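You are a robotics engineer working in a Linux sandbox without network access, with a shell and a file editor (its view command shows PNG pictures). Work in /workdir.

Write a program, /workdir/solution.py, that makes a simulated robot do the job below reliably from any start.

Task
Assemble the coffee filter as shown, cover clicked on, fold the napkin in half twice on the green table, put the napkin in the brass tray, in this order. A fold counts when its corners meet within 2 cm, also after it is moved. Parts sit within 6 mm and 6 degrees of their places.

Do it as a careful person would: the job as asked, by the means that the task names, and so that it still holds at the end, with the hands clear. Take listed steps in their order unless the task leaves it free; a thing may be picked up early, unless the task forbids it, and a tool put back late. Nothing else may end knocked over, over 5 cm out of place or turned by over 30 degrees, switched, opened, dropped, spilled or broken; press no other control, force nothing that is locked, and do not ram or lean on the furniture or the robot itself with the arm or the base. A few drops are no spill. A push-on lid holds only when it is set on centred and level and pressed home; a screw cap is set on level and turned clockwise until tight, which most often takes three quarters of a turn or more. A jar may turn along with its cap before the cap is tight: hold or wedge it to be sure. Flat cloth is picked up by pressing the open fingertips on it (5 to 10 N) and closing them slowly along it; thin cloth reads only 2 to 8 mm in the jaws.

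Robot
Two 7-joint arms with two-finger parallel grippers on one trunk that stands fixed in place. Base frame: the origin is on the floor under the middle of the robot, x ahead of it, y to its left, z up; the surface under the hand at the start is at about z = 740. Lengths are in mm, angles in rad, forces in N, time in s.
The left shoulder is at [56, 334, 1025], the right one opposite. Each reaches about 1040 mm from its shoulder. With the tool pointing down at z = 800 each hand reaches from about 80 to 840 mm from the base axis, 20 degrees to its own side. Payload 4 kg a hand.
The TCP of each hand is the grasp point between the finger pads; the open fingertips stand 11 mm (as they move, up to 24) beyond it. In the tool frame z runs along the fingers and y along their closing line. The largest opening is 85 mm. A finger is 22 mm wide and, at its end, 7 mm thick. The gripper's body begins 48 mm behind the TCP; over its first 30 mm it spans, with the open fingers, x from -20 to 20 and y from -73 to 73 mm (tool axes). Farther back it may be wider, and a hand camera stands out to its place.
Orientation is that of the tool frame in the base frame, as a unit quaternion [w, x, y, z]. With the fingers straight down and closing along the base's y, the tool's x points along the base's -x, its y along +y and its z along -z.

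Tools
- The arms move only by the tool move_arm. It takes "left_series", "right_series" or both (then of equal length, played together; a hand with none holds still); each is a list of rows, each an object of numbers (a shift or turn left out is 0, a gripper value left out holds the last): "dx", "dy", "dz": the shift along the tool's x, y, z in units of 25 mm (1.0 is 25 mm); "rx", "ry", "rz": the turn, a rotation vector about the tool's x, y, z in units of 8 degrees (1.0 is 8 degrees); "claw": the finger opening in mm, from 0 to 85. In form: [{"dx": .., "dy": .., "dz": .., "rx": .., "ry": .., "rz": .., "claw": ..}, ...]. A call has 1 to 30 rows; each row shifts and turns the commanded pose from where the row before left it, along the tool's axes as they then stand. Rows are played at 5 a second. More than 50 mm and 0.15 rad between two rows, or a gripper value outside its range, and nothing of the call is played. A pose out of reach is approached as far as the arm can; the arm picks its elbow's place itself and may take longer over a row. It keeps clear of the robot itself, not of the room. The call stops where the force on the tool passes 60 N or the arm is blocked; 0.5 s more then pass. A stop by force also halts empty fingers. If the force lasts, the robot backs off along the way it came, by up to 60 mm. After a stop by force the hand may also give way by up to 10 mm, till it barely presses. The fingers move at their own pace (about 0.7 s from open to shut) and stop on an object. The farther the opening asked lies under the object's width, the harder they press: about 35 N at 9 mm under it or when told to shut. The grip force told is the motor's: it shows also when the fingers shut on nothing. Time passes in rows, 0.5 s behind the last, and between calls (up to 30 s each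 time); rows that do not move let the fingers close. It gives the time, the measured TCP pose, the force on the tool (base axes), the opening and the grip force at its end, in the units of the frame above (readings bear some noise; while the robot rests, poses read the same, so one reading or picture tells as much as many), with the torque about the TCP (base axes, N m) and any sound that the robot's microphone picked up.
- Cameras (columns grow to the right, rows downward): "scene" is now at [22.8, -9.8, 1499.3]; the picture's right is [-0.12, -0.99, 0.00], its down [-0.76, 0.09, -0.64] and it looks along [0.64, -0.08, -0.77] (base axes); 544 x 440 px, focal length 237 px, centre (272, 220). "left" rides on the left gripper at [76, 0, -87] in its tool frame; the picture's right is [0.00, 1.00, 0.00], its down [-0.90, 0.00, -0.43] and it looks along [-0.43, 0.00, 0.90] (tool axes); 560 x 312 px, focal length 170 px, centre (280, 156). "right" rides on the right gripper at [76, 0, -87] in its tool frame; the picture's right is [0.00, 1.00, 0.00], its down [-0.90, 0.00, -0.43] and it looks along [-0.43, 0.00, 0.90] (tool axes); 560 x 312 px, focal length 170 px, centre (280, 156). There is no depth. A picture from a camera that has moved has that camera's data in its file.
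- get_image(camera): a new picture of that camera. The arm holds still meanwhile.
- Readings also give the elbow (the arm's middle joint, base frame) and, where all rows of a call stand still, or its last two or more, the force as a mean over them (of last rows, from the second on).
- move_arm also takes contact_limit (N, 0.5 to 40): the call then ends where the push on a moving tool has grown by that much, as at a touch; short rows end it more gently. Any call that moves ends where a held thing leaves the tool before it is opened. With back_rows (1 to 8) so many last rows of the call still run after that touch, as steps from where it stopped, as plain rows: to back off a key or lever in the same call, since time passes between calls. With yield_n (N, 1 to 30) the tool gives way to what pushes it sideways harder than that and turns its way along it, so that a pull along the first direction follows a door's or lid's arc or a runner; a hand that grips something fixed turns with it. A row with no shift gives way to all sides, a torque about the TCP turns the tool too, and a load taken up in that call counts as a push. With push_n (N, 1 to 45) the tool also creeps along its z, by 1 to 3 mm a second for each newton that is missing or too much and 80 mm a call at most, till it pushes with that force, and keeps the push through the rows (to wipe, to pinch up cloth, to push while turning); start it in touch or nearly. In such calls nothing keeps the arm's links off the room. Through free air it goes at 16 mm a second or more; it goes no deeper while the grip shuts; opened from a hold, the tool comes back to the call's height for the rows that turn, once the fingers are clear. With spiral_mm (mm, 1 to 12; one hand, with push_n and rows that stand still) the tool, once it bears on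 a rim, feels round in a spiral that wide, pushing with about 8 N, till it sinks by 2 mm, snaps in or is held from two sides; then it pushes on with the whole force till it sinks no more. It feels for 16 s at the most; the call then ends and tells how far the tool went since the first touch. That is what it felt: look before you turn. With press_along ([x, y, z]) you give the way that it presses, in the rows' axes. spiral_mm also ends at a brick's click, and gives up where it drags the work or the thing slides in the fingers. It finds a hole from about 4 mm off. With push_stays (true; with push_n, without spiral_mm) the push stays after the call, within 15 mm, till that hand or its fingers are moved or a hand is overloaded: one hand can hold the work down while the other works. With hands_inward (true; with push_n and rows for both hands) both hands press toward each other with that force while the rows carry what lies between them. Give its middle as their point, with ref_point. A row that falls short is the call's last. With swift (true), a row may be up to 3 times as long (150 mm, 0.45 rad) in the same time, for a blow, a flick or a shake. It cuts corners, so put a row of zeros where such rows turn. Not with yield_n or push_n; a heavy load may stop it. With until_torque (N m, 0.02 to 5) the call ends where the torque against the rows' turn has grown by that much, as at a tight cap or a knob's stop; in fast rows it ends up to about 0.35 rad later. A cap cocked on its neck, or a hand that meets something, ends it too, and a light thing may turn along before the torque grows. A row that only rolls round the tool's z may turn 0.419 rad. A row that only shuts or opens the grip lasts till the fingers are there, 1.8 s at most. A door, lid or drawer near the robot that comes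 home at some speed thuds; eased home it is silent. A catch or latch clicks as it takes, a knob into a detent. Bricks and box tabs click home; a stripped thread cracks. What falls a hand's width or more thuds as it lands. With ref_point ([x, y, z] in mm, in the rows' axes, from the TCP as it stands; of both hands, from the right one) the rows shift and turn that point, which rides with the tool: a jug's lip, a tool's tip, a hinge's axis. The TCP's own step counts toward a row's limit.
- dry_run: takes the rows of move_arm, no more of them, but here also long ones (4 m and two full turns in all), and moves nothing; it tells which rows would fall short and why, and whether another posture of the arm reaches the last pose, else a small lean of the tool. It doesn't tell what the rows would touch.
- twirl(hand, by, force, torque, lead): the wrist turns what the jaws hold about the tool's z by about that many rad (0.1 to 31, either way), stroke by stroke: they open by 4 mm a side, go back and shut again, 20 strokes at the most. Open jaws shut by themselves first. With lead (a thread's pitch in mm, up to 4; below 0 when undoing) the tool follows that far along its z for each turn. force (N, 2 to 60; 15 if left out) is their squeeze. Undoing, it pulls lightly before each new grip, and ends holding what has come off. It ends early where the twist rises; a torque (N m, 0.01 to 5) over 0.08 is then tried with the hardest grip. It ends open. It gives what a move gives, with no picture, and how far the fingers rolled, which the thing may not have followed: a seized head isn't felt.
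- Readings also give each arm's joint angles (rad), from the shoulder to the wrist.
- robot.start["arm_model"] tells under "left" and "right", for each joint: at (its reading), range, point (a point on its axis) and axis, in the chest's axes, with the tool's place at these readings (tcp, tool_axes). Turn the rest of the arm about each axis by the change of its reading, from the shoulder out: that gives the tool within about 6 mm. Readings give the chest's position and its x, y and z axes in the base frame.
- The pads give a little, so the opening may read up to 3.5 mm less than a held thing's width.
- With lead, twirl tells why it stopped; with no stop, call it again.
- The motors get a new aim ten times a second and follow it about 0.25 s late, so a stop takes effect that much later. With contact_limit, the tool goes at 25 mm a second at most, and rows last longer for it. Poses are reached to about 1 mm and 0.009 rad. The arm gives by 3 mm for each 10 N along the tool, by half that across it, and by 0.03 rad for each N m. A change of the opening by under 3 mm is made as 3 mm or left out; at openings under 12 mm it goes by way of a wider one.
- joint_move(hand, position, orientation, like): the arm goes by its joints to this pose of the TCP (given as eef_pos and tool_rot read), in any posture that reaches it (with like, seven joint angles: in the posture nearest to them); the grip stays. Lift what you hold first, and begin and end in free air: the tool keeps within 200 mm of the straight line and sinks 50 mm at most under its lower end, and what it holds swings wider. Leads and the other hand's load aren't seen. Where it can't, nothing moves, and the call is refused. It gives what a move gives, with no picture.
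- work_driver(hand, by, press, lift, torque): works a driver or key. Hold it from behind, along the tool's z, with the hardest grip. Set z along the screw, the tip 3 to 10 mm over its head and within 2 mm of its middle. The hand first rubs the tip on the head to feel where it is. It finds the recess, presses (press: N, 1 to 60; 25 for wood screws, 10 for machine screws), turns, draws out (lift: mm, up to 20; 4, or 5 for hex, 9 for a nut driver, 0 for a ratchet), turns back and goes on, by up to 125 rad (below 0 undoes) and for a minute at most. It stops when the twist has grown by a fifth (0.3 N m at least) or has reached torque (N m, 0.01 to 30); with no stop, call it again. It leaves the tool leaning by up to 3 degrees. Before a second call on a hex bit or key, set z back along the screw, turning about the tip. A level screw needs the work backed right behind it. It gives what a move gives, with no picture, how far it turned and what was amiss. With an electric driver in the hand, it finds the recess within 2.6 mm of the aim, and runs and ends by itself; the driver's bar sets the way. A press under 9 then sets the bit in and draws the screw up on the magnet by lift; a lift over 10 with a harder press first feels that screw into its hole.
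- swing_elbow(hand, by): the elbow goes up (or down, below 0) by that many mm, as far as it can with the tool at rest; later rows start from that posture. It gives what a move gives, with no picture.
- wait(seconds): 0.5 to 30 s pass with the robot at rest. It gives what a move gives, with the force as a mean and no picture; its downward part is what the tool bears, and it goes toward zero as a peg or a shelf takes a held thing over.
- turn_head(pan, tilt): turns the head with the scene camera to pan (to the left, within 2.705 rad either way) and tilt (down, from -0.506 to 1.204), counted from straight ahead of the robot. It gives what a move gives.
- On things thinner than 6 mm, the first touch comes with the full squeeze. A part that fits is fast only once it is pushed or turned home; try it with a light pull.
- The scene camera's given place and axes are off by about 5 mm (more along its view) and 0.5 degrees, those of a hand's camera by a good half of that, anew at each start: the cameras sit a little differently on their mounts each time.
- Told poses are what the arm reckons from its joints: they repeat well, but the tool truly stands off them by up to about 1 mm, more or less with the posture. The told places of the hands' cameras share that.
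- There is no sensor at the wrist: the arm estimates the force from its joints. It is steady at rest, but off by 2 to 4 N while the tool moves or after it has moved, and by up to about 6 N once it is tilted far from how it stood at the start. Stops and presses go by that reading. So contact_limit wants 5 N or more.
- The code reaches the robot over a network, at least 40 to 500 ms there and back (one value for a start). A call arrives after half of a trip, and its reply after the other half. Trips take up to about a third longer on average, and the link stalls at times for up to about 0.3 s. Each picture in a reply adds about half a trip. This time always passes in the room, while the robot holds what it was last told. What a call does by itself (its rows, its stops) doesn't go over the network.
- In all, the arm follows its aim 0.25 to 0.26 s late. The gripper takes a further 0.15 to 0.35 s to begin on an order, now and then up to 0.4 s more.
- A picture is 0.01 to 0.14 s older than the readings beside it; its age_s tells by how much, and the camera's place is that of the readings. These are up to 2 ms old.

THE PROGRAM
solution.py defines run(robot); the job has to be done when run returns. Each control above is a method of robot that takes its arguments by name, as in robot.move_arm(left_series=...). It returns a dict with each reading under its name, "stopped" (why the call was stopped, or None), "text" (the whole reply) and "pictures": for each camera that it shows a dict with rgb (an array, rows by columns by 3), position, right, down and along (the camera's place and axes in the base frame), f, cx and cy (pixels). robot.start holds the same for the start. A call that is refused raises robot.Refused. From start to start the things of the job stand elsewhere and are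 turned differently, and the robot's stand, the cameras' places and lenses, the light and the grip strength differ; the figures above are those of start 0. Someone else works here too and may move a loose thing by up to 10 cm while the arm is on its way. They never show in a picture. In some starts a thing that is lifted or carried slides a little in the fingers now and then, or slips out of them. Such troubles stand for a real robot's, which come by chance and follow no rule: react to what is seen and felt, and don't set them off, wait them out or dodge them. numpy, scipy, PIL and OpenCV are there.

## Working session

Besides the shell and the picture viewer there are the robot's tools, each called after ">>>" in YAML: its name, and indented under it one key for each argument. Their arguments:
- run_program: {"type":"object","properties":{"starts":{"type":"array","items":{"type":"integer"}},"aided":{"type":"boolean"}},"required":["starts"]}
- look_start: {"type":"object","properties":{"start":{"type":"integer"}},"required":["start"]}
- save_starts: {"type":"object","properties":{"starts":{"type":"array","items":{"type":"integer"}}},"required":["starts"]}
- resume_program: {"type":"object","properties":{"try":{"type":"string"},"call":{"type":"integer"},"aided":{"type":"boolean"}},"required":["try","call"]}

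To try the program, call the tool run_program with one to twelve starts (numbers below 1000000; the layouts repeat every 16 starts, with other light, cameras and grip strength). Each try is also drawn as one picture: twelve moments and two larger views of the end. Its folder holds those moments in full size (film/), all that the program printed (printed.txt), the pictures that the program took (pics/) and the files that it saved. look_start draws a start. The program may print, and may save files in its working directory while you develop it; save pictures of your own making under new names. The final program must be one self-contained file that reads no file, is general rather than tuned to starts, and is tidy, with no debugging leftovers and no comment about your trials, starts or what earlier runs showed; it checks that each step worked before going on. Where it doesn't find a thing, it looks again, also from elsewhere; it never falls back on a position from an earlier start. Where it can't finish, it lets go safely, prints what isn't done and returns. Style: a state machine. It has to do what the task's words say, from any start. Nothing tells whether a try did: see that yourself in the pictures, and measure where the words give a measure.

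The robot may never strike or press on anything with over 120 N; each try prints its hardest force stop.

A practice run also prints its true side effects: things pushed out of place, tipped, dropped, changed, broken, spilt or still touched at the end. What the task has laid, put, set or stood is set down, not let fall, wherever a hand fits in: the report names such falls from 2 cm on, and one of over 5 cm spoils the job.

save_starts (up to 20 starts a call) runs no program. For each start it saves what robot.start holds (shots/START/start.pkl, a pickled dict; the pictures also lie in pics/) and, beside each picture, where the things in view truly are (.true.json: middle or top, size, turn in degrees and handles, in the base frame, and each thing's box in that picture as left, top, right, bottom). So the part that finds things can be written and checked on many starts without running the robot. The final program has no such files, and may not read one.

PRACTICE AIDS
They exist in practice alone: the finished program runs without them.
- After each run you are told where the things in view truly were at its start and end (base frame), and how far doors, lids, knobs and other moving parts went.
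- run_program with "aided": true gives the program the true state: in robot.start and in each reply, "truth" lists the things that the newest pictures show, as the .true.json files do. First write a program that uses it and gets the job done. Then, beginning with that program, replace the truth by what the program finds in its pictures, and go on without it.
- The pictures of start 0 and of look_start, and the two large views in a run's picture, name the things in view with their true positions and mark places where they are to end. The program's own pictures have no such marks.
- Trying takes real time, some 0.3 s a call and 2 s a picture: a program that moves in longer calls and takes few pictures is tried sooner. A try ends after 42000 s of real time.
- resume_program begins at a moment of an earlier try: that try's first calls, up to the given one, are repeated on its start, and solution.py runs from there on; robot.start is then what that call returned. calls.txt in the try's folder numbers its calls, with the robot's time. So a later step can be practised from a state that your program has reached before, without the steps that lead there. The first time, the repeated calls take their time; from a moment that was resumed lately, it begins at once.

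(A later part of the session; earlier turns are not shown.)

```bash
cd /workdir; wc -l src/*.py dev/hook.py dev/e26.py dev/lib1.py dev/cl.py dev/mock.py; cat src/10_base.py
```

```text
  213 src/10_base.py
  144 src/20_view.py
  156 src/30_find.py
   62 src/40_room.py
   79 src/50_job.py
  238 src/60_filter.py
    5 src/80_napkin.py
   27 src/90_run.py
   46 dev/hook.py
   93 dev/e26.py
   96 dev/lib1.py
   29 dev/cl.py
   34 dev/mock.py
 1222 total
"""Assemble the coffee filter, fold the napkin twice and put it in the brass tray.

The job is a state machine (class Job).  Lengths are in mm, in the robot's base frame.
"""
from collections import namedtuple
from functools import cached_property

import cv2
import numpy as np
from scipy import ndimage
from scipy.optimize import least_squares, minimize
from scipy.spatial.transform import Rotation

TABLE = 740.0
HANDS = ('left', 'right')
SIDE = {'left': 1, 'right': -1}
SHOULDER = {hand: np.array([57.0, 334.0 * SIDE[hand], 1025.0]) for hand in HANDS}
X, Y, Z = np.eye(3)
DOWN = np.diag([-1.0, 1.0, -1.0])


class Trouble(Exception):
    """A step did not go as planned."""


class Slipped(Trouble):
    """The held thing has left the fingers."""


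# ---------------------------------------------------------------- geometry

Pose = namedtuple('Pose', 'p R claw', defaults=(None,))


def turn(axis, degrees):
    return Rotation.from_rotvec(np.radians(degrees) * np.asarray(axis, float)).as_matrix()


def rotvec(R):
    return Rotation.from_matrix(R).as_rotvec()


def norm(v):
    return np.linalg.norm(v, axis=-1)


def unit(v):
    return v / np.linalg.norm(v)


def at(p, height):
    """The point this high over the table, straight over or under p."""
    return np.array([p[0], p[1], TABLE + height])


def flat(v):
    return np.array([v[0], v[1], 0.0])


def heading(v):
    return np.degrees(np.arctan2(v[1], v[0]))


def down(yaw, tilt=0.0):
    """Fingers down, turned by yaw; tilt leans the wrist toward the camera's side."""
    return turn(Z, yaw) @ turn(Y, -tilt) @ DOWN


def tip_length(claw):
    """How far the fingertips stand beyond the TCP at this opening."""
    return 11 + 57.15 * (np.cos(np.arcsin(claw / 114.3 - 0.092)) - 0.759)


def tip_pose(tip, R, claw=None):
    """The pose that has the shut fingertips at tip."""
    return Pose(tip - R[:, 2] * tip_length(0), R, claw)


def tip_of(pose):
    return pose.p + pose.R[:, 2] * tip_length(0)


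def lower_tip_pose(tip, R, claw):
    """The pose of a leaning hand that has its lower fingertip at tip."""
    upward = R[:, 1] * np.sign(R[2, 1])
    return Pose(tip + upward * claw / 2 - R[:, 2] * tip_length(claw), R, claw)


def raised(pose, by):
    return pose._replace(p=pose.p + by * Z)


def yaw_and_lean(R):
    """Split an orientation into its turn about the vertical and its lean."""
    axis = np.cross(-Z, R[:, 2])
    lean = axis / max(norm(axis), 1e-9) * np.degrees(np.arccos(np.clip(-R[2, 2], -1, 1)))
    return heading(-(turn(-lean, 1) @ R)[:, 0]), lean


def blend(a, b, t):
    R = a.R @ Rotation.from_rotvec(rotvec(a.R.T @ b.R) * t).as_matrix()
    return Pose(a.p + (b.p - a.p) * t, R, b.claw)


# ---------------------------------------------------------------- arms

class Arms:
    """Moves the hands along poses and keeps track of what they were last told."""

    def __init__(self, robot):
        self.robot = robot
        self.last = robot.start
        self.aim = {hand: self.pose(hand) for hand in HANDS}
        self.clicks = 0

    def pose(self, hand):
        w, x, y, z = self.last[hand + '_tool_rot']
        return Pose(np.array(self.last[hand + '_eef_pos'], float), Rotation.from_quat([x, y, z, w]).as_matrix())

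    def opening(self, hand):
        return self.last[hand + '_grip_width']

    def rows(self, hand, poses):
        rows, before = [], self.aim[hand]
        for pose in poses:
            shift = before.R.T @ (pose.p - before.p) / 25
            roll = np.degrees(rotvec(before.R.T @ pose.R)) / 8
            row = dict(zip(('dx', 'dy', 'dz', 'rx', 'ry', 'rz'), map(float, [*shift, *roll])))
            if pose.claw is not None:
                row['claw'] = float(pose.claw)
            rows.append(row)
            before = pose
        return rows

    def move(self, step=40.0, **given):
        """Lead each hand named through its poses, in step.  True if it ended at a touch."""
        ways = {hand: given.pop(hand) for hand in HANDS if hand in given}
        series = {hand: [] for hand in ways}
        before = {hand: self.aim[hand] for hand in ways}
        for goals in zip(*ways.values()):
            goals = dict(zip(ways, goals))
            count = max(max(norm(goal.p - before[hand].p) / step, norm(rotvec(before[hand].R.T @ goal.R)) / 0.14, 1)
                        for hand, goal in goals.items())
            count = int(np.ceil(count - 1e-6))
            for hand, goal in goals.items():
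                series[hand] += [blend(before[hand], goal, (i + 1) / count) for i in range(count)]
            before = goals
        for first in range(0, len(next(iter(series.values()))), 30):
            if self.play({hand: poses[first:first + 30] for hand, poses in series.items()}, given):
                return True
        return False

    def play(self, series, options):
        rows = {hand + '_series': self.rows(hand, poses) for hand, poses in series.items()}
        self.last = self.robot.move_arm(**rows, **options)
        text, stopped = self.last['text'], self.last['stopped']
        self.clicks += 'heard' in text and ('snap' in text or 'click' in text)
        short = 'out of reach' in text or 'would meet' in text
        for hand, poses in series.items():
            self.aim[hand] = Pose(poses[-1].p, poses[-1].R)
            if stopped or short or 'push_n' in options:
                now = self.pose(hand)
                nearest = min(poses, key=lambda pose: norm(pose.p - now.p))
                self.aim[hand] = Pose(now.p, nearest.R if norm(rotvec(nearest.R.T @ now.R)) < 0.03 else now.R)
        if stopped and 'left the tool' in text:
            raise Slipped('it slipped from the fingers')
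        if short:
            raise Trouble('a pose is out of reach')
        if stopped and 'contact_limit' not in options:
            raise Trouble('the arm was stopped')
        return bool(stopped)

    def shift(self, hand, by, claw=None, **options):
        return self.move(**{hand: [Pose(self.aim[hand].p + by, self.aim[hand].R, claw)]}, **options)

    def claw(self, hand, opening, rows=3):
        self.move(**{hand: [self.aim[hand]._replace(claw=opening)] * rows})

    def resync(self, hand):
        """In free air the hand stands where it was told, so the reading corrects the bookkeeping."""
        now = self.pose(hand)
        if norm(now.p - self.aim[hand].p) > 2.5 or norm(rotvec(now.R.T @ self.aim[hand].R)) > 0.02:
            self.aim[hand] = now

    def route(self, hand, goal, count=12, start=None):
        """Poses on the straight line to goal that turn the wrist the way its range allows."""
        start = start or self.aim[hand]
        (yaw0, lean0), (yaw1, lean1) = yaw_and_lean(start.R), yaw_and_lean(goal.R)
        wrist = np.degrees(self.last[hand + '_joint angles'][6])
        guess = heading(start.p - SHOULDER[hand]) + 180 - SIDE[hand] * wrist
        yaw0 += 360 * np.round((guess - yaw0) / 360)
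        bearing = heading(goal.p - SHOULDER[hand])
        yaw1 = bearing + (yaw1 - bearing) % 360
        return [Pose(start.p + (goal.p - start.p) * t, turn(lean0 + (lean1 - lean0) * t, 1) @ down(yaw0 + (yaw1 - yaw0) * t),
                     goal.claw) for t in np.linspace(0, 1, count + 1)[1:]]

    def travel(self, **goals):
        """Take the hands named through free air to their goals."""
        for hand in goals:
            self.resync(hand)
        count = 1
        for hand, goal in goals.items():
            way = [self.aim[hand]] + self.route(hand, goal)
            swing = sum(norm(rotvec(a.R.T @ b.R)) for a, b in zip(way, way[1:]))
            count = max(count, int(np.ceil(max(swing / 0.135, norm(goal.p - way[0].p) / 45))))
        self.move(step=48, **{hand: self.route(hand, goal, count) for hand, goal in goals.items()})

    def settle(self, hand, goal):
        """Go to goal and take out what the readings show to be left."""
        self.move(**{hand: [goal]})
        miss = goal.p - self.pose(hand).p
        if norm(miss[:2]) > 1.1:
            self.shift(hand, 0.8 * miss)
```

```bash
cd /workdir; cat src/20_view.py src/30_find.py
```

```text
# ---------------------------------------------------------------- pictures

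class Chart:
    """A square map of a level plane; rows run along x, columns along y."""

    def __init__(self, centre, half, cell=1.0, height=0.0):
        self.cell = cell
        self.corner = at(centre, height) - [half, half, 0]
        index = np.arange(int(2 * half / cell) + 1)
        self.points = self.place(np.stack(np.meshgrid(index, index, indexing='ij'), -1))

    def place(self, index):
        index = np.asarray(index, float)
        return self.corner + self.cell * (index[..., :1] * X + index[..., 1:] * Y)


def gripper_pieces(claw):
    """Corner points, in the tool's frame, of convex pieces that cover the gripper."""
    tip, half = tip_length(claw), claw / 2
    knuckle = [(20, half + 25, tip - 45), (20, half - 1, tip - 45)]
    finger = [(12, half - 1, tip + 1), (12, half + 11, tip + 1), *knuckle]
    link = [*knuckle, (20, 0.2 * claw + 58, -80), (20, 5, -80)]
    body = [(38, 0, -72), (30, 30, -72), (20, 0, -52), (20, 25, -52)]
    return [np.array([(x * front, y * side, z) for x, y, z in piece for front in (1, -1)])
            for piece in (finger, link, body) for side in (1, -1)]


class View:
    """A picture with its camera's place, corrected by the error of the camera's mount."""

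    def __init__(self, camera, picture, mount, hand=None):
        self.camera, self.picture, self.hand = camera, picture, hand
        self.rgb = picture['rgb'].astype(np.float32)
        self.focal, self.centre = picture['f'], np.array([picture['cx'], picture['cy']], float)
        self.remount(mount)

    def remount(self, mount):
        axes = np.array([self.picture[name] for name in ('right', 'down', 'along')], float).T
        self.place = np.array(self.picture['position'], float) + axes @ mount[:3]
        self.axes = Rotation.from_matrix(axes).as_matrix() @ turn(mount[3:], 1)

    def project(self, points):
        local = (points - self.place) @ self.axes
        return self.centre + self.focal * local[..., :2] / np.maximum(local[..., 2:], 1e-3)

    def ground(self, pixels, height=0.0):
        """Where the rays through these pixels meet the level plane at this height."""
        slope = (pixels - self.centre) / self.focal
        rays = slope @ self.axes[:, :2].T + self.axes[:, 2]
        return self.place + rays * (TABLE + height - self.place[2]) / np.minimum(rays[..., 2:], -1e-3)

    def sample(self, image, points, outside=0.0):
        pixels = np.clip(self.project(points) - 0.5, -9, 9000).astype(np.float32)
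        sheet = pixels.reshape(-1, pixels.shape[-2], 2)
        values = cv2.remap(np.asarray(image, np.float32), sheet, None, cv2.INTER_LINEAR, borderValue=outside)
        return values.reshape(pixels.shape[:-1] + image.shape[2:])

    @cached_property
    def clear(self):
        """The pixels that the camera's own gripper does not hide."""
        clear = np.ones(self.rgb.shape[:2], np.uint8)
        for piece in gripper_pieces(self.hand.claw) if self.hand else ():
            pixels = self.project(self.hand.p + piece @ self.hand.R.T)
            cv2.fillConvexPoly(clear, cv2.convexHull(pixels.astype(np.int32)), 0)
        return clear > 0

    @cached_property
    def levels(self):
        return np.log(cv2.GaussianBlur(self.rgb, (0, 0), 0.6) + 4)

    @cached_property
    def tints(self):
        """Redness, blueness and brightness of each pixel, as logarithms relative to the table's colour."""
        level = self.levels
        tints = np.dstack([level[..., 0] - level[..., 1], level[..., 2] - level[..., 1], level[..., 1]])
        ground = self.ground(np.dstack(np.indices(tints.shape[:2])[::-1]) + 0.5)
        near = (np.abs(ground[..., 0] - 570) < 330) & (np.abs(ground[..., 1]) < 620) & self.clear
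        chosen = near & (tints[..., 2] > np.log(30))
        green = chosen & (tints[..., 0] < np.percentile(tints[chosen][:, 0], 8) + 0.07)
        return tints - np.median(tints[green], axis=0)


def largest(mask):
    """The largest connected part of a mask, without holes."""
    labels, count = ndimage.label(mask)
    if not count:
        return mask
    return ndimage.binary_fill_holes(labels == 1 + np.argmax(np.bincount(labels.ravel())[1:]))


def disc(radius):
    size = 2 * int(round(radius)) + 1
    return cv2.getStructuringElement(cv2.MORPH_ELLIPSE, (size, size))


def ramp(value, low, high):
    return np.clip((value - low) / (high - low), 0, 1)


def cloth_mask(view, chart):
    """Where the chart shows the napkin: its red squares and the pale stripes between and beside them."""
    red, blue, _ = np.moveaxis(view.sample(view.tints, chart.points), -1, 0)
    squares = ((red > 0.7) & (blue > -0.3)).astype(np.uint8)
    body = largest(cv2.morphologyEx(squares, cv2.MORPH_CLOSE, disc(14 / chart.cell)) > 0)
    around = cv2.dilate(body.astype(np.uint8), disc(12 / chart.cell)) > 0
    return largest(body | (around & (red > 0.28) & (blue > -0.3)))


def calibrate(views, centre):
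    """The errors of the cameras' mounts that make all views of the flat napkin agree."""
    chart = Chart(centre, 190, height=1)
    maps = [view.sample(np.log(view.rgb[..., 1] + 8), chart.points) for view in views]
    masks = [cloth_mask(view, chart) & (view.sample(view.clear, chart.points) > 0.9) for view in views]
    pairs = []
    for i, j in zip(*np.triu_indices(len(views), 1)):
        both = ndimage.binary_erosion(masks[i] & masks[j], iterations=20)
        for row, column in 44 + 21 * np.argwhere(both[44:-44:21, 44:-44:21]):
            patch = maps[i][row - 22:row + 23, column - 22:column + 23]
            score = cv2.matchTemplate(maps[j][row - 38:row + 39, column - 38:column + 39], patch, cv2.TM_CCOEFF_NORMED)
            peak = np.array(np.unravel_index(np.argmax(score), score.shape))
            if score.max() > 0.6 and 0 < peak.min() and peak.max() < 32:
                around = score[peak[0] - 1:peak[0] + 2, peak[1] - 1:peak[1] + 2]
                fine = [(a - c) / (2 * (a + c - 2 * b)) for a, b, c in (around[:, 1], around[1])]
                spots = chart.place([(row, column), (row, column) + peak - 16 + fine])
                pairs.append([i, j, *views[i].project(spots[0]), *views[j].project(spots[1])])
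    pairs = np.array(pairs).reshape(-1, 6)
    cameras = sorted({view.camera for view in views})
    usual = np.array([[3, 3, 4, 0.3, 0.3, 0.3]]) * [[1.8 if camera == 'scene' else 1] for camera in cameras]

    def misfit(errors):
        mounts = dict(zip(cameras, errors.reshape(-1, 6) * usual))
        gaps = np.zeros((len(pairs), 3))
        for k, view in enumerate(views):
            view.remount(mounts[view.camera])
            gaps[pairs[:, 0] == k] += view.ground(pairs[pairs[:, 0] == k, 2:4], 1)
            gaps[pairs[:, 1] == k] -= view.ground(pairs[pairs[:, 1] == k, 4:6], 1)
        return np.concatenate([gaps[:, :2].ravel(), errors])

    fit = least_squares(misfit, np.zeros(usual.size), loss='soft_l1')
    if len(pairs) < 100 or np.median(np.abs(misfit(fit.x))) > 0.6:
        raise Trouble('the pictures of the napkin do not agree')
    return dict(zip(cameras, fit.x.reshape(-1, 6) * usual))


# ---------------------------------------------------------------- finding things

# radius and rim: size and height of the circle seen from above; step: the height of a lower edge, if there is one;
# grip: the TCP's height over the foot when it is held; width: at that grip; seat: the foot's height in the finished filter
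Part = namedtuple('Part', 'name radius rim step height grip width seat')
SAUCER = Part('saucer', 43.5, 12, None, 12, None, None, 0)
POT = Part('pot', 26.7, 60, 49, 60, 48, 54, 3)
CHAMBER = Part('chamber', 26.4, 66, 8, 66, 52, 54, 55)
PLUNGER = Part('plunger', 23.2, 2.5, None, 32, 44, 12, 87)
COVER = Part('cover', 28.5, 9, None, 25, 38, 16, 113)
PARTS = (SAUCER, POT, CHAMBER, PLUNGER, COVER)


def ring(inner, outer, cell):
    size = int(outer / cell) + 1
    distance = cell * np.hypot(*np.mgrid[-size:size + 1, -size:size + 1])
    kernel = ramp(distance, inner - cell / 2, inner + cell / 2) * ramp(distance, outer + cell / 2, outer - cell / 2)
    return (kernel / kernel.sum()).astype(np.float32)


def likeness(view, part, chart):
    """How much the colours at each place of a chart are those of this part, and how well that place is seen."""
    red, blue, light = np.moveaxis(view.sample(view.tints, chart.points), -1, 0)
    brass = ramp(blue, -0.3, -0.6) * ramp(red, 0.2, 0.35) * ramp(red, 1.0, 0.8)
    other = ramp(red, 0.06, 0.14)
    own = brass if part is SAUCER else other * ramp(red, 0.8, 0.6) * (1 - brass)

    def mean(image, inner, outer):
        return cv2.filter2D(np.float32(image), -1, ring(inner, outer, chart.cell), borderType=cv2.BORDER_REPLICATE)

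    score = mean(own, 28 if part is SAUCER else -9, part.radius - 2) * mean(own, part.radius - 7, part.radius - 1)
    score *= ramp(mean(1 - (brass if part is SAUCER else other), part.radius + 2, part.radius + 7), 0.1, 0.85)
    if part is not SAUCER:
        dark = mean(ramp(light, -0.45, -0.9), -9, part.radius - 3)
        higher = view.sample(view.tints[..., 2], chart.points + (COVER.height - 3 - part.rim) * Z * (part is COVER))
        knob = ramp(mean(higher, 12, 20) - mean(higher, -9, 5), 0.25, 0.7)
        score *= {CHAMBER: 0.2 + 0.8 * dark, COVER: 0.3 + 0.7 * knob}.get(part, 1 - 0.8 * dark)
    steepness = (view.place[2] - TABLE) / norm(chart.points - view.place)
    return score, ramp(mean(view.sample(view.clear, chart.points), -9, part.radius + 5), 0.9, 1) * steepness ** 3


def find_parts(views, parts, centre, half, taken=()):
    """Where these parts stand, away from the places taken; those that are not seen are left out."""
    offers = []
    for part in parts:
        chart = Chart(centre, half + part.radius, 3, part.rim)
        scores, weights = np.swapaxes([likeness(view, part, chart) for view in views], 0, 1)
        score = (scores * weights).sum(0) / (0.08 + weights.sum(0))
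        for i, j in np.argwhere((score == ndimage.maximum_filter(score, 11)) & (score > 0.2)):
            rims = [fit_rim(view, chart.points[i, j], part.radius, 4)[1] if weight else 0
                    for view, weight in zip(views, weights[:, i, j])]
            offers.append((score[i, j] ** 0.5 * np.average(rims, weights=weights[:, i, j]), part, at(chart.points[i, j], 0)))
    found = {}
    for merit, part, place in sorted(offers, key=lambda offer: -offer[0]):
        if merit > 0.45 and part not in found and all(norm(place - other) > 48 for other in [*taken, *found.values()]):
            found[part] = place
    find_parts.offers = offers
    return found


def rim_strength(view, centres, radius, axes=np.eye(3), arc=360):
    """How clearly an edge or a thin bright line runs along circles with these centres."""
    angles = np.radians(np.linspace(-arc / 2, arc / 2, 72, endpoint=False))
    spokes = np.outer(np.cos(angles), axes[:, 0]) + np.outer(np.sin(angles), axes[:, 1])
    pixel = norm(centres.reshape(-1, 3)[0] - view.place) / view.focal
    inner, on, outer = (view.sample(view.levels, centres[..., None, :] + (radius + k * pixel) * spokes)
                        for k in (-1.3, 0, 1.3))
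    tint = np.abs((outer - inner)[..., 0] - (outer - inner)[..., 1])
    ridge = np.maximum(2 * on - inner - outer, 0)[..., 1]
    seen = view.sample(view.clear, centres[..., None, :] + radius * spokes)
    strength = np.tanh(2 * (np.abs(outer - inner)[..., 1] + 3 * tint + ridge))
    return (strength * seen).sum(-1) / np.maximum(seen.sum(-1), 30)


def fit_rim(view, centre, radius, span=6.0):
    """The centre of the level circle that the picture shows near this one, and how clear it is."""
    for cell in (span / 10, span / 40):
        centres = Chart(centre, 10 * cell, cell, centre[2] - TABLE).points
        strength = rim_strength(view, centres, radius)
        centre = centres[np.unravel_index(np.argmax(strength), strength.shape)]
    return centre, strength.max()


def fit_held(view, part, foot, upright):
    """Where the held part's foot is and how far it has tipped (degrees), starting from the expected foot and axes."""
    best = np.zeros(3)
    fine = np.linspace(-1.6, 1.6, 9)
    for asides, ups, tips in ((np.arange(-12, 13, 1.5), np.arange(-33, 4, 1.5), np.arange(-16, 17, 4)), (fine, fine, 1.5 * fine[::2])):
        slides = best[:2] + np.stack(np.meshgrid(asides, ups), -1).reshape(-1, 2)
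        found = []
        for tip in best[2] + tips:
            axes = turn(view.hand.R[:, 1], tip) @ upright
            rims = foot + slides @ upright[:, ::2].T + part.rim * upright[:, 2]
            strength = rim_strength(view, rims, part.radius, axes)
            if part.step:
                lower = rim_strength(view, rims + (part.step - part.rim) * axes[:, 2], part.radius + 0.5, axes, 150)
                strength = (2 * strength + lower) / 3
            merit = strength - 0.1 * np.tanh(norm(slides * [2, 1]) / 20) - 0.1 * np.tanh(abs(tip) / 12)
            k = np.argmax(merit)
            found.append((merit[k], strength[k], *slides[k], tip))
        strength, *best = max(found)[1:]
    return np.array(best), strength


def edge_points(view, starts, way, length, inside):
    """Walking from each start along way: where the picture turns from one colour to the next, if it does."""
    steps = np.arange(0, length, 0.5)
    points = starts[:, None] + steps[:, None] * way
    found = []
    for line, tints, seen in zip(points, view.sample(view.tints, points), view.sample(view.clear, points)):
        ends = np.flatnonzero(~inside(tints))
        if len(ends) and 6 < ends[0] < len(steps) - 10 and seen[:ends[0] + 10].min() > 0.9:
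            around = slice(max(ends[0] - 8, 0), ends[0] + 9)
            change = norm(np.gradient(tints[around] * [2, 1, 1], axis=0)) ** 2
            found.append(change @ line[around] / change.sum())
    return np.array(found).reshape(-1, 3)


def table_edge(views, x, ys):
    """The x of the table's near edge, looked for around x at these y."""
    starts = np.array([[x + 25, y, TABLE] for y in ys])
    points = np.concatenate([edge_points(view, starts, -X, 60, lambda tints: tints[:, 0] < 0.1) for view in views])
    return np.percentile(points[:, 0], 35) - 1 if len(points) >= 10 else None


def napkin_and_edge(view):
    """The middle of the napkin and the x of the table's near edge, roughly."""
    chart = Chart([620, 0], 560, 4)
    cloth = cloth_mask(view, chart)
    if cloth.sum() * chart.cell ** 2 < 150 ** 2:
        return None
    green = (np.abs(view.sample(view.tints, chart.points, 1)[..., 0]) < 0.08).astype(np.uint8)
    top = largest((cv2.morphologyEx(green, cv2.MORPH_OPEN, disc(4)) > 0) | cloth)
    near = np.median(np.argmax(top, axis=0)[top.sum(0) > 15])
    return rectangle(cloth, chart)[0], chart.place([near, 0])[0]


def rectangle(mask, chart):
    """Middle, heading (within 45 degrees of x) and the two sides of the smallest rectangle around a mask."""
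    if mask.sum() < 10:
        return None
    (x, y), sides, angle = cv2.minAreaRect(chart.points[mask][:, :2].astype(np.float32))
    quarters = int(np.round(angle / 90))
    return at([x, y], 0), angle - 90 * quarters, np.array(sides[::-1] if quarters % 2 else sides)


def find_tray(view, edge):
    """The tray's middle and heading."""
    chart = Chart([edge + 300, -300], 480, 3, 14)
    red, blue, light = np.moveaxis(view.sample(view.tints, chart.points), -1, 0)
    brass = ((blue < -0.35) & (red > 0.15) & (chart.points[..., 0] > edge)).astype(np.uint8)
    body = largest(cv2.morphologyEx(brass, cv2.MORPH_CLOSE, disc(3)) > 0)
    box = rectangle(body, chart)
    return box[:2] if box and np.abs(box[2] - 240).max() < 25 else None
```

```bash
cd /workdir; cat src/40_room.py src/50_job.py
```

```text
# ---------------------------------------------------------------- reach and room

def reach_margin(hand, poses, turning=True):
    """By how much the poses keep off the arm's limits: stretched, folded up, or the wrist's end of turn."""
    margin = np.inf
    for pose in poses:
        stretch = norm(pose.p - 310 * pose.R[:, 2] - SHOULDER[hand])
        swing = (heading(pose.R[:, 0]) + 180 - heading(pose.p - 310 * pose.R[:, 2] - SHOULDER[hand])) % 360
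        margin = min(margin, stretch - 250, 725 - stretch, 2 * (148 - abs(swing - 180)) if turning else np.inf)
    return margin


def within_reach(hand, pose):
    """The pose, drawn toward the shoulder as far as it takes to be easily reached."""
    wrist = pose.p - 310 * pose.R[:, 2] - SHOULDER[hand]
    excess = norm(wrist[:2]) - np.sqrt(max(695 ** 2 - wrist[2] ** 2, 0))
    return pose._replace(p=pose.p - max(excess, 0) * unit(flat(wrist)))


def hand_balls(claw):
    """Balls (x, y, z, radius in the tool's frame) that cover the gripper, its camera and the wrist."""
    half = [(0, claw / 2 + 4, tip_length(claw) - 9, 10), (0, claw / 2 + 9, -14, 13), (0, 0.3 * claw + 34, -40, 19),
            (0, 0.1 * claw + 42, -64, 23), (82, 28, -98, 23)]
    middle = [(0, 0, -80, 36), (0, 0, -125, 44), (0, 0, -185, 48), (0, 0, -250, 50), (82, 0, -98, 23), (50, 0, -125, 28)]
    return np.array(half + [(x, -y, z, r) for x, y, z, r in half] + middle)


class Room:
    """What stands on the table, as upright cylinders, and the leaflet at its back as a leaning wall."""

    def __init__(self, edge):
        self.edge = edge
        self.things = {}

    def put(self, name, centres, radius, height):
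        self.things[name] = [(centre[0], centre[1], radius, height) for centre in np.atleast_2d(centres)]

    def put_tray(self, centre, angle):
        along = np.linspace(-116, 116, 13)
        rim = [centre + turn(Z, angle + 90 * k) @ [116, s, 0] for k in range(4) for s in along]
        self.put('tray', rim, 8, 22)

    def gap(self, points, radii, ignore=()):
        """The least distance of these balls from the things on the table."""
        x, y, radius, height = np.array([c for name, each in self.things.items() if name not in ignore for c in each]
                                        + [(0, 0, 45, 900)]).T
        beside = np.hypot(points[:, :1] - x, points[:, 1:2] - y) - radius
        above = points[:, 2:] - TABLE - height
        apart = np.where((beside > 0) & (above > 0), np.hypot(beside, above), np.maximum(beside, above))
        return (apart.min(1) - radii).min()

    def clearance(self, poses, claw, ignore=(), load=()):
        balls = np.array([*hand_balls(claw), *load])
        points = np.concatenate([pose.p + balls[:, :3] @ pose.R.T for pose in poses])
        radii = np.tile(balls[:, 3], len(poses))
        rise = points[:, 2] - TABLE
        back = max([self.edge + 415] + [x + radius + 8 for each in self.things.values() for x, y, radius, _ in each
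                                        if abs(y - poses[-1].p[1]) < 60])
        wall = np.maximum(0.93 * (back + 0.35 * rise - points[:, 0]), rise - 270) - radii
        return min(self.gap(points, radii, ignore), wall.min())


# ---------------------------------------------------------------- the state machine

PARK = {'left': Pose(at([440, 560], 270), down(270), 85), 'right': Pose(at([430, -470], 270), down(270), 85)}
HEAD_POSES = ((0.0, 1.05), (0.0, 0.85), (0.3, 0.95), (-0.3, 0.95))


class Bench:
    """What the states share: the arms, the cameras and what is known of the table."""

    def __init__(self, robot):
        self.robot = robot
        self.arms = Arms(robot)
        self.mounts = {}
        self.room = None
        self.napkin = None

    def look(self, camera):
        picture = self.robot.get_image(camera=camera)['pictures'][camera]
        hand = self.arms.pose(camera)._replace(claw=self.arms.opening(camera)) if camera in HANDS else None
        return View(camera, picture, self.mounts.get(camera, np.zeros(6)), hand)

    def look_around(self, find, what):
        """What find makes of the scene camera's picture; the head turns elsewhere till it finds something."""
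        for pan, tilt in HEAD_POSES:
            self.robot.turn_head(pan=pan, tilt=tilt)
            view = self.look('scene')
            found = find(view)
            if found is not None:
                return found, view
        raise Trouble(f'the {what} was not found')

    def go(self, hand, goal, lowest=105, load=(), ignore=()):
        """Take a hand to goal, over the things in between, at the lowest height that clears them."""
        arms = self.arms
        arms.resync(hand)
        start = arms.aim[hand]
        claw = max(arms.opening(hand), goal.claw or 0)
        options = []
        for level in TABLE + np.arange(lowest, 300, 15):
            up, over = (raised(pose, max(level - pose.p[2], 0)) for pose in (start, goal))
            way = arms.route(hand, over, 16, up)
            room = self.room.clearance(way[:-1], claw, ignore, load)
            options.append((min(room, 14) + 3 * min(reach_margin(hand, way, turning=False), 0) - level / 100, up, over))
        _, up, over = max(options, key=lambda option: option[0])
        if up.p[2] > start.p[2] + 1:
            arms.move(**{hand: [up]})
        arms.travel(**{hand: over})
        if over.p[2] > goal.p[2] + 1:
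            arms.move(**{hand: [goal]})

    def rise(self, hand, height):
        """Take a hand straight up to this height, if it is lower."""
        aim = self.arms.aim[hand]
        if aim.p[2] < TABLE + height - 1:
            self.arms.move(**{hand: [within_reach(hand, aim._replace(p=at(aim.p, height)))]})
        self.arms.resync(hand)

    def survey(self):
        """Find the napkin and the table's edge, and calibrate the cameras on the napkin's pattern."""
        arms = self.arms
        for hand in HANDS:
            self.rise(hand, 200)
        arms.travel(**PARK)
        (centre, edge), scene = self.look_around(napkin_and_edge, 'napkin')
        arms.travel(right=within_reach('right', Pose(at(centre - [40, 60, 0], 200), down(270))))
        views = [scene, self.look('right')]
        for yaw, others in ((90, dict(right=PARK['right'])), (270, {})):
            arms.travel(left=within_reach('left', Pose(at(centre + [-50, 20, 0], 200), down(yaw))), **others)
            views.append(self.look('left'))
        self.mounts = calibrate(views, centre)
        edge = table_edge(views[1:], edge, centre[1] + np.arange(-400, 400, 10))
        log('calib', {k: np.round(v, 1).tolist() for k, v in self.mounts.items()})
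        log('edge', edge, TRUTH['green table']['top'][0] - 352.5 if TRUTH else '')
        if edge is None:
            raise Trouble("the table's edge was not found")
        self.room, self.napkin = Room(edge), centre
        return self.take_stock
```

```bash
cd /workdir; cat src/60_filter.py src/80_napkin.py src/90_run.py dev/hook.py dev/dev.sh
```

```text
STACK = (POT, CHAMBER, PLUNGER, COVER)
BASE = {POT: SAUCER, CHAMBER: POT, PLUNGER: CHAMBER, COVER: CHAMBER}  # the part on whose rim each one is centred


def top_of(part):
    return part.seat + part.height


def grip_pose(part, foot, R, claw=None):
    """The hand's pose when it holds the part with its foot at this point."""
    return Pose(foot + (part.grip - 18 + 11 * abs(R[2, 0])) * Z - 18 * R[:, 2], R, claw)


def look_pose(rim, R, claw=None):
    """The hand's pose for a close look at the circle with this centre."""
    return Pose(rim - R @ [45, 0, 78], R, claw)


def approach_width(part):
    return part.width + 24


class FilterStates(Bench):
    """The states that build the coffee filter on its saucer, all with the left hand."""

    def __init__(self, robot):
        super().__init__(robot)
        self.places = {}
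        self.todo = list(STACK)
        self.held = None
        self.tilt = 0
        self.foot_in_hand = None
        self.clicks_before = 0

    def built(self):
        return [SAUCER] + [part for part in STACK if part not in self.todo]

    def note_places(self, found):
        self.places.update(found)
        for part, place in self.places.items():
            self.room.put(part, place, part.radius + 1, part.height)
        for part in self.built()[1:]:
            self.places.pop(part, None)
            self.room.put(part, self.places[SAUCER], part.radius + 1, top_of(part))

    def best_yaw(self, poses_for, claw, tilt, ignore, from_yaw=None):
        """The merit of the yaw at which the hand does these poses most safely, and that yaw."""
        if from_yaw is None:
            from_yaw = yaw_and_lean(self.arms.aim['left'].R)[0]
        options = []
        for yaw in range(0, 360, 10):
            poses = poses_for(down(yaw, tilt))
            bearing = heading(poses[0].p - SHOULDER['left'])
            swing = abs((yaw - bearing) % 360 - (from_yaw - bearing) % 360)
            merit = min(self.room.clearance(poses, claw, ignore), 22) + 2 * min(reach_margin('left', poses), 12)
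            options.append((merit - swing / 45, yaw))
        return max(options)

    def pick_poses(self, part, R):
        grip = grip_pose(part, self.places[part], R)
        return [look_pose(at(self.places[part], part.rim), R), raised(grip, 45), grip, raised(grip, 80)]

    def put_poses(self, part, R):
        over = grip_pose(part, at(self.places[SAUCER], max(top_of(BASE[part]) + 20, 48)), R)
        aside = over._replace(p=over.p - 62 * unit(flat(R[:, 0])))
        return [aside, over, grip_pose(part, at(self.places[SAUCER], part.seat), R), raised(over, 25)]

    def plan_grip(self, part):
        """The tilt for this part and the yaw at which to pick it up."""
        options, claw = [], approach_width(part)
        for tilt in (0, 6, -6, 12, -12, 18, -18, 24, -24):
            pick, yaw = self.best_yaw(lambda R: self.pick_poses(part, R), claw, tilt, [part])
            put, _ = self.best_yaw(lambda R: self.put_poses(part, R), claw, tilt, [part, *self.built()], yaw)
            options.append((pick + put - abs(tilt), tilt, yaw))
            if options[0][0] > 80:
                break
        log('plan', part.name, max(options))
        return max(options)[1:]

    def look_at_stack(self, height):
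        rim = at(self.places[SAUCER], height)
        _, yaw = self.best_yaw(lambda R: [look_pose(rim, R)], 85, 0, [])
        self.go('left', look_pose(rim, down(yaw)))
        return self.look('left')

    def seated(self, view, part):
        """Whether the picture shows this part level at its place in the stack."""
        rim, strength = fit_rim(view, at(self.places[SAUCER], part.seat + part.rim), part.radius)
        cmp('seated %.2f' % strength, part, rim)
        return strength > 0.8 and norm(rim[:2] - self.places[SAUCER][:2]) < 5.5

    def still_held(self, view):
        """How far the held part has sunk in the fingers; trouble if it has slid by more than a little."""
        hand = view.hand
        front = unit(flat(hand.R[:, 0]))
        upright = np.column_stack([front, np.cross(Z, front), Z])
        (aside, up, tip), strength = fit_held(view, self.held, hand.p + hand.R @ self.foot_in_hand, upright)
        log('in hand', np.round([aside, up, tip, strength], 2)); held(self.held, hand)
        if strength < 0.55 or abs(aside) > 3.5 or up < -5 or abs(tip) > 3.5:
            raise Trouble(f'the {self.held.name} has slid in the fingers')
        return max(-up, 0)

    def set_down(self):
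        """Put a held part back where it stood, and open the hand."""
        arms, part = self.arms, self.held
        if part and arms.opening('left') > 3:
            R = arms.aim['left'].R
            rest = Pose(self.places[part] - R @ self.foot_in_hand, R)
            if norm(flat(rest.p - arms.aim['left'].p)) > 8:
                self.rise('left', top_of(BASE[part]) + part.grip + 20)
                self.go('left', raised(rest, 48), part.grip + 76, ignore=[part])
            arms.move(left=[raised(rest, -3)], step=4, contact_limit=6)
        self.held = None
        arms.claw('left', min(arms.opening('left') + 14, 85))
        self.rise('left', 150)

    def take_stock(self):
        """Look over the table anew: where the saucer and the loose parts are, and how much of the filter stands."""
        self.set_down()
        self.rise('left', 215)
        middle = at([self.room.edge + 240, self.napkin[1] + 390], 0)
        views = []
        for dx, dy, yaw in ((-50, -110, 270), (-50, 90, 270), (50, 20, 90), (-100, -120, 90), (60, -60, 180)):
            self.arms.travel(left=within_reach('left', Pose(middle + [dx, dy, 240], down(yaw), 85)))
            views.append(self.look('left'))
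            found = find_parts(views, [SAUCER, *self.todo], middle, 290)
            if len(views) > 1 and len(found) > len(self.todo):
                break
        for part in PARTS: cmp('survey', part, found.get(part))
        if SAUCER not in found:
            raise Trouble('the saucer was not found')
        self.note_places(found)
        if len(found) <= len(self.todo) or self.built() != [SAUCER]:
            view = self.look_at_stack(top_of(CHAMBER))
            self.note_places({SAUCER: at(fit_rim(view, at(found[SAUCER], SAUCER.rim), SAUCER.radius)[0], 0)})
            count = max([k + 1 for k, part in enumerate(STACK) if self.seated(view, part)], default=0)
            self.todo = list(STACK[count:])
            found = find_parts(views, self.todo, middle, 290, [self.places[SAUCER]])
            self.note_places(found)
        for part in self.todo:
            if part not in found:
                raise Trouble(f'the {part.name} was not found')
        return self.fetch_part if self.todo else self.click_cover

    def fetch_part(self):
        """Look at the next part from close by, grip it and lift it."""
        arms, part = self.arms, self.todo[0]
        self.tilt, yaw = self.plan_grip(part)
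        R, expected = down(yaw, self.tilt), self.places[part]
        self.go('left', look_pose(at(expected, part.rim), R, approach_width(part)))
        view = self.look('left')
        found = find_parts([view], self.todo, expected, 40, [self.places[SAUCER]])
        cmp('near', part, found.get(part))
        if part not in found or norm(found[part] - expected) > 12:
            raise Trouble(f'the {part.name} is not where it was')
        rim, strength = fit_rim(view, at(found[part], part.rim), part.radius)
        cmp('fit %.2f' % strength, part, rim)
        self.note_places({part: at(rim, 0)})
        grip = grip_pose(part, self.places[part], R)
        arms.move(left=[raised(grip, 45)])
        if arms.move(left=[grip], step=5, contact_limit=10):
            raise Trouble(f'the hand met something at the {part.name}')
        arms.claw('left', 0, rows=1)
        if abs(arms.opening('left') - part.width + 0.5) > 3:
            raise Trouble(f'the {part.name} is not in the fingers')
        hand = arms.pose('left')
        self.held, self.foot_in_hand = part, hand.R.T @ (self.places[part] - hand.p) * [1, 0, 1]
        self.clicks_before = arms.clicks
        arms.shift('left', 48 * Z, step=16)
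        self.still_held(self.look('left'))
        return self.stack_part

    def stack_part(self):
        """Carry the held part to the stack, lower it into its place and let go."""
        arms, part, base = self.arms, self.held, BASE[self.held]
        _, yaw = self.best_yaw(lambda R: self.put_poses(part, R), approach_width(part), self.tilt, [part, *self.built()])
        R = down(yaw, self.tilt)
        up = R.T @ Z
        load = [(*(self.foot_in_hand + up * 10 + turn(up, a) @ Y * (part.radius - 10)), 11) for a in range(0, 360, 45)]
        self.go('left', self.put_poses(part, R)[0], part.grip + 45, load, [part])
        view = self.look('left')
        sunk = self.still_held(view)
        rim, strength = fit_rim(view, at(self.places[SAUCER], base.seat + base.rim), base.radius)
        cmp('base %.2f' % strength, base, rim)
        if strength < 0.78:
            raise Trouble(f'the {base.name} is not where it was')
        self.note_places({SAUCER: at(rim, 0)})

        def holding(height):
            return Pose(at(rim, height + sunk) - R @ self.foot_in_hand, R)

        def height_over_seat():
            return arms.pose('left').p[2] - holding(part.seat).p[2]

        arms.move(left=[holding(top_of(base) + 20)])
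        arms.settle('left', holding(top_of(base) + 8))
        arms.shift('left', (part.seat - top_of(base) - 14) * Z, step=2, contact_limit=7)
        log('over seat', height_over_seat())
        if height_over_seat() > 4.5:
            arms.move(left=[arms.aim['left']] * 3, push_n=9, spiral_mm=4, press_along=(R.T @ -Z).tolist())
            log('over seat', height_over_seat())
        if height_over_seat() > 5.5:
            raise Trouble(f'the {part.name} does not go into its place')
        self.held = None
        arms.claw('left', part.width + (6 if part is PLUNGER else 16))  # wider, the fingers would jam in the chamber
        arms.shift('left', 55 * Z)
        arms.resync('left')
        arms.move(left=[look_pose(at(rim, max(part.seat + part.rim, top_of(base))), R)])
        self.todo.remove(part)
        self.note_places({})
        if not self.seated(self.look('left'), part):
            raise Trouble(f'the {part.name} is not seen in its place')
        return self.fetch_part if self.todo else self.click_cover

    def click_cover(self):
        """Press on the cover's knob with the shut fingertips, harder and harder, till the click is heard."""
        arms = self.arms
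        knob = at(self.places[SAUCER], top_of(COVER))
        _, yaw = self.best_yaw(lambda R: [tip_pose(knob + 30 * Z, R), tip_pose(knob, R)], 0, 0, self.built())
        self.go('left', tip_pose(knob + 30 * Z, down(yaw), 0))
        arms.settle('left', tip_pose(knob + 10 * Z, down(yaw), 0))
        if not arms.shift('left', -17 * Z, step=2, contact_limit=7):
            raise Trouble("the cover's knob was not felt")
        log('knob', tip_of(arms.pose('left')) - knob)
        for push in (15, 25, 35, 45, 45):
            if arms.clicks == self.clicks_before:
                arms.move(left=[arms.aim['left']] * 8, push_n=push)
        if arms.clicks == self.clicks_before:
            arms.shift('left', -4 * Z, step=1, contact_limit=8)
        log('knob', tip_of(arms.pose('left')) - knob)
        arms.shift('left', 70 * Z)
        if arms.clicks == self.clicks_before:
            raise Trouble('the cover did not click')
        if not self.seated(self.look_at_stack(top_of(COVER)), COVER):
            raise Trouble('the cover is not seen in its place')
        return self.find_napkin


class NapkinStates(FilterStates):
    def find_napkin(self):
        log('END', [TRUTH.get(NAME[p.name]) for p in PARTS])


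class Job(NapkinStates):
    """Runs the states; after trouble it goes on from the state that looks things over anew."""

    def run(self):
        state, setbacks = self.survey, 0
        while state:
            try:
                state = state()
            except (Trouble, self.robot.Refused) as trouble:
                print(f'{state.__name__}: {trouble}')
                setbacks += 1
                state = self.recovery(state) if setbacks <= 8 else self.give_up()

    def recovery(self, state):
        if state == self.survey:
            return self.survey
        return self.take_stock if hasattr(FilterStates, state.__name__) else self.find_napkin

    def give_up(self):
        self.set_down()
        print('not done')


def run(robot):
    Job(robot).run()


# ---- dev only
import pickle as _pickle
_log = open('log.txt', 'w')
TRUTH = {}
import builtins
def log(*a): builtins.print(*a, file=_log, flush=True)
class Spy:
    def __init__(s, robot):
        s.r = robot; s.start = robot.start; s.Refused = robot.Refused; s.n = 0; s.last = robot.start; s.note(robot.start)
    def note(s, rep):
        for t in rep.get('truth') or []: TRUTH[t['name']] = t
        if 'left_eef_pos' in rep: s.last = rep
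    def __getattr__(s, name):
        f = getattr(s.r, name)
        def call(**kw):
            import sys
            fr = sys._getframe(1); who = []
            while fr and len(who) < 6: who.append(f'{fr.f_code.co_name}:{fr.f_lineno}'); fr = fr.f_back
            who = [w for w in who if w.split(':')[0] not in ('play', 'move', 'shift', 'claw', 'look', 'travel')][:2]
            rep = f(**kw); s.n += 1; s.note(rep)
            if name == 'get_image':
                _pickle.dump(dict(pic=rep['pictures'][kw['camera']], cam=kw['camera'], who=who, truth=dict(TRUTH), last={k: v for k, v in s.last.items() if k not in ('pictures', 'left', 'right', 'scene')}), open(f'p{s.n:03d}.pkl', 'wb'))
                cv2.imwrite(f'p{s.n:03d}.png', rep['pictures'][kw['camera']]['rgb'][..., ::-1]); log(f'#{s.n} PIC', kw['camera'], *who)
            else:
                hands = [h for h in HANDS if h + '_series' in kw]
                log(f'#{s.n}', name, rep.get('time'), *who, {k: v for k, v in kw.items() if 'series' not in k} or '', *[f"{h[0]} {rep[h + '_eef_pos']} F{rep[h + '_force']} w{rep[h + '_grip_width']} g{rep[h + '_grip_force']}" for h in hands if h + '_eef_pos' in rep])
                for l in rep['text'].split('\n'):
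                    if l and not l.startswith(('time', 'left_', 'right_', 'chest', 'head', 'left joints', 'right joints')): log('    |', l[:220])
            return rep
        return call
NAME = dict(saucer='drip saucer', pot='filter pot', chamber='coffee chamber', plunger='plunger', cover='filter cover')
def cmp(tag, part, p):
    t = TRUTH.get(NAME[part.name])
    log('CMP', tag, part.name, None if p is None else np.round(p[:2] - t['centre'][:2], 1) if t else np.round(p, 1), t and t['foot_top_z'], t and t['tilt'])
def held(part, pose):
    t = TRUTH.get(NAME[part.name])
    if t: log('HELD', part.name, np.round(pose.R.T @ (np.array(t['centre']) - pose.p), 1), t['tilt'])

def run(robot):
    import traceback
    try: Job(Spy(robot)).run()
    except Exception: log(traceback.format_exc()); print('CRASH', traceback.format_exc().strip().split('\n')[-1])
_print = builtins.print
def print(*a): _print(*a); log('PRINT', *a)
#!/bin/bash
cd /workdir; cat src/*.py dev/hook.py > solution.py; [ -n "$1" ] && cat dev/$1.py >> solution.py; python -m py_compile solution.py
```

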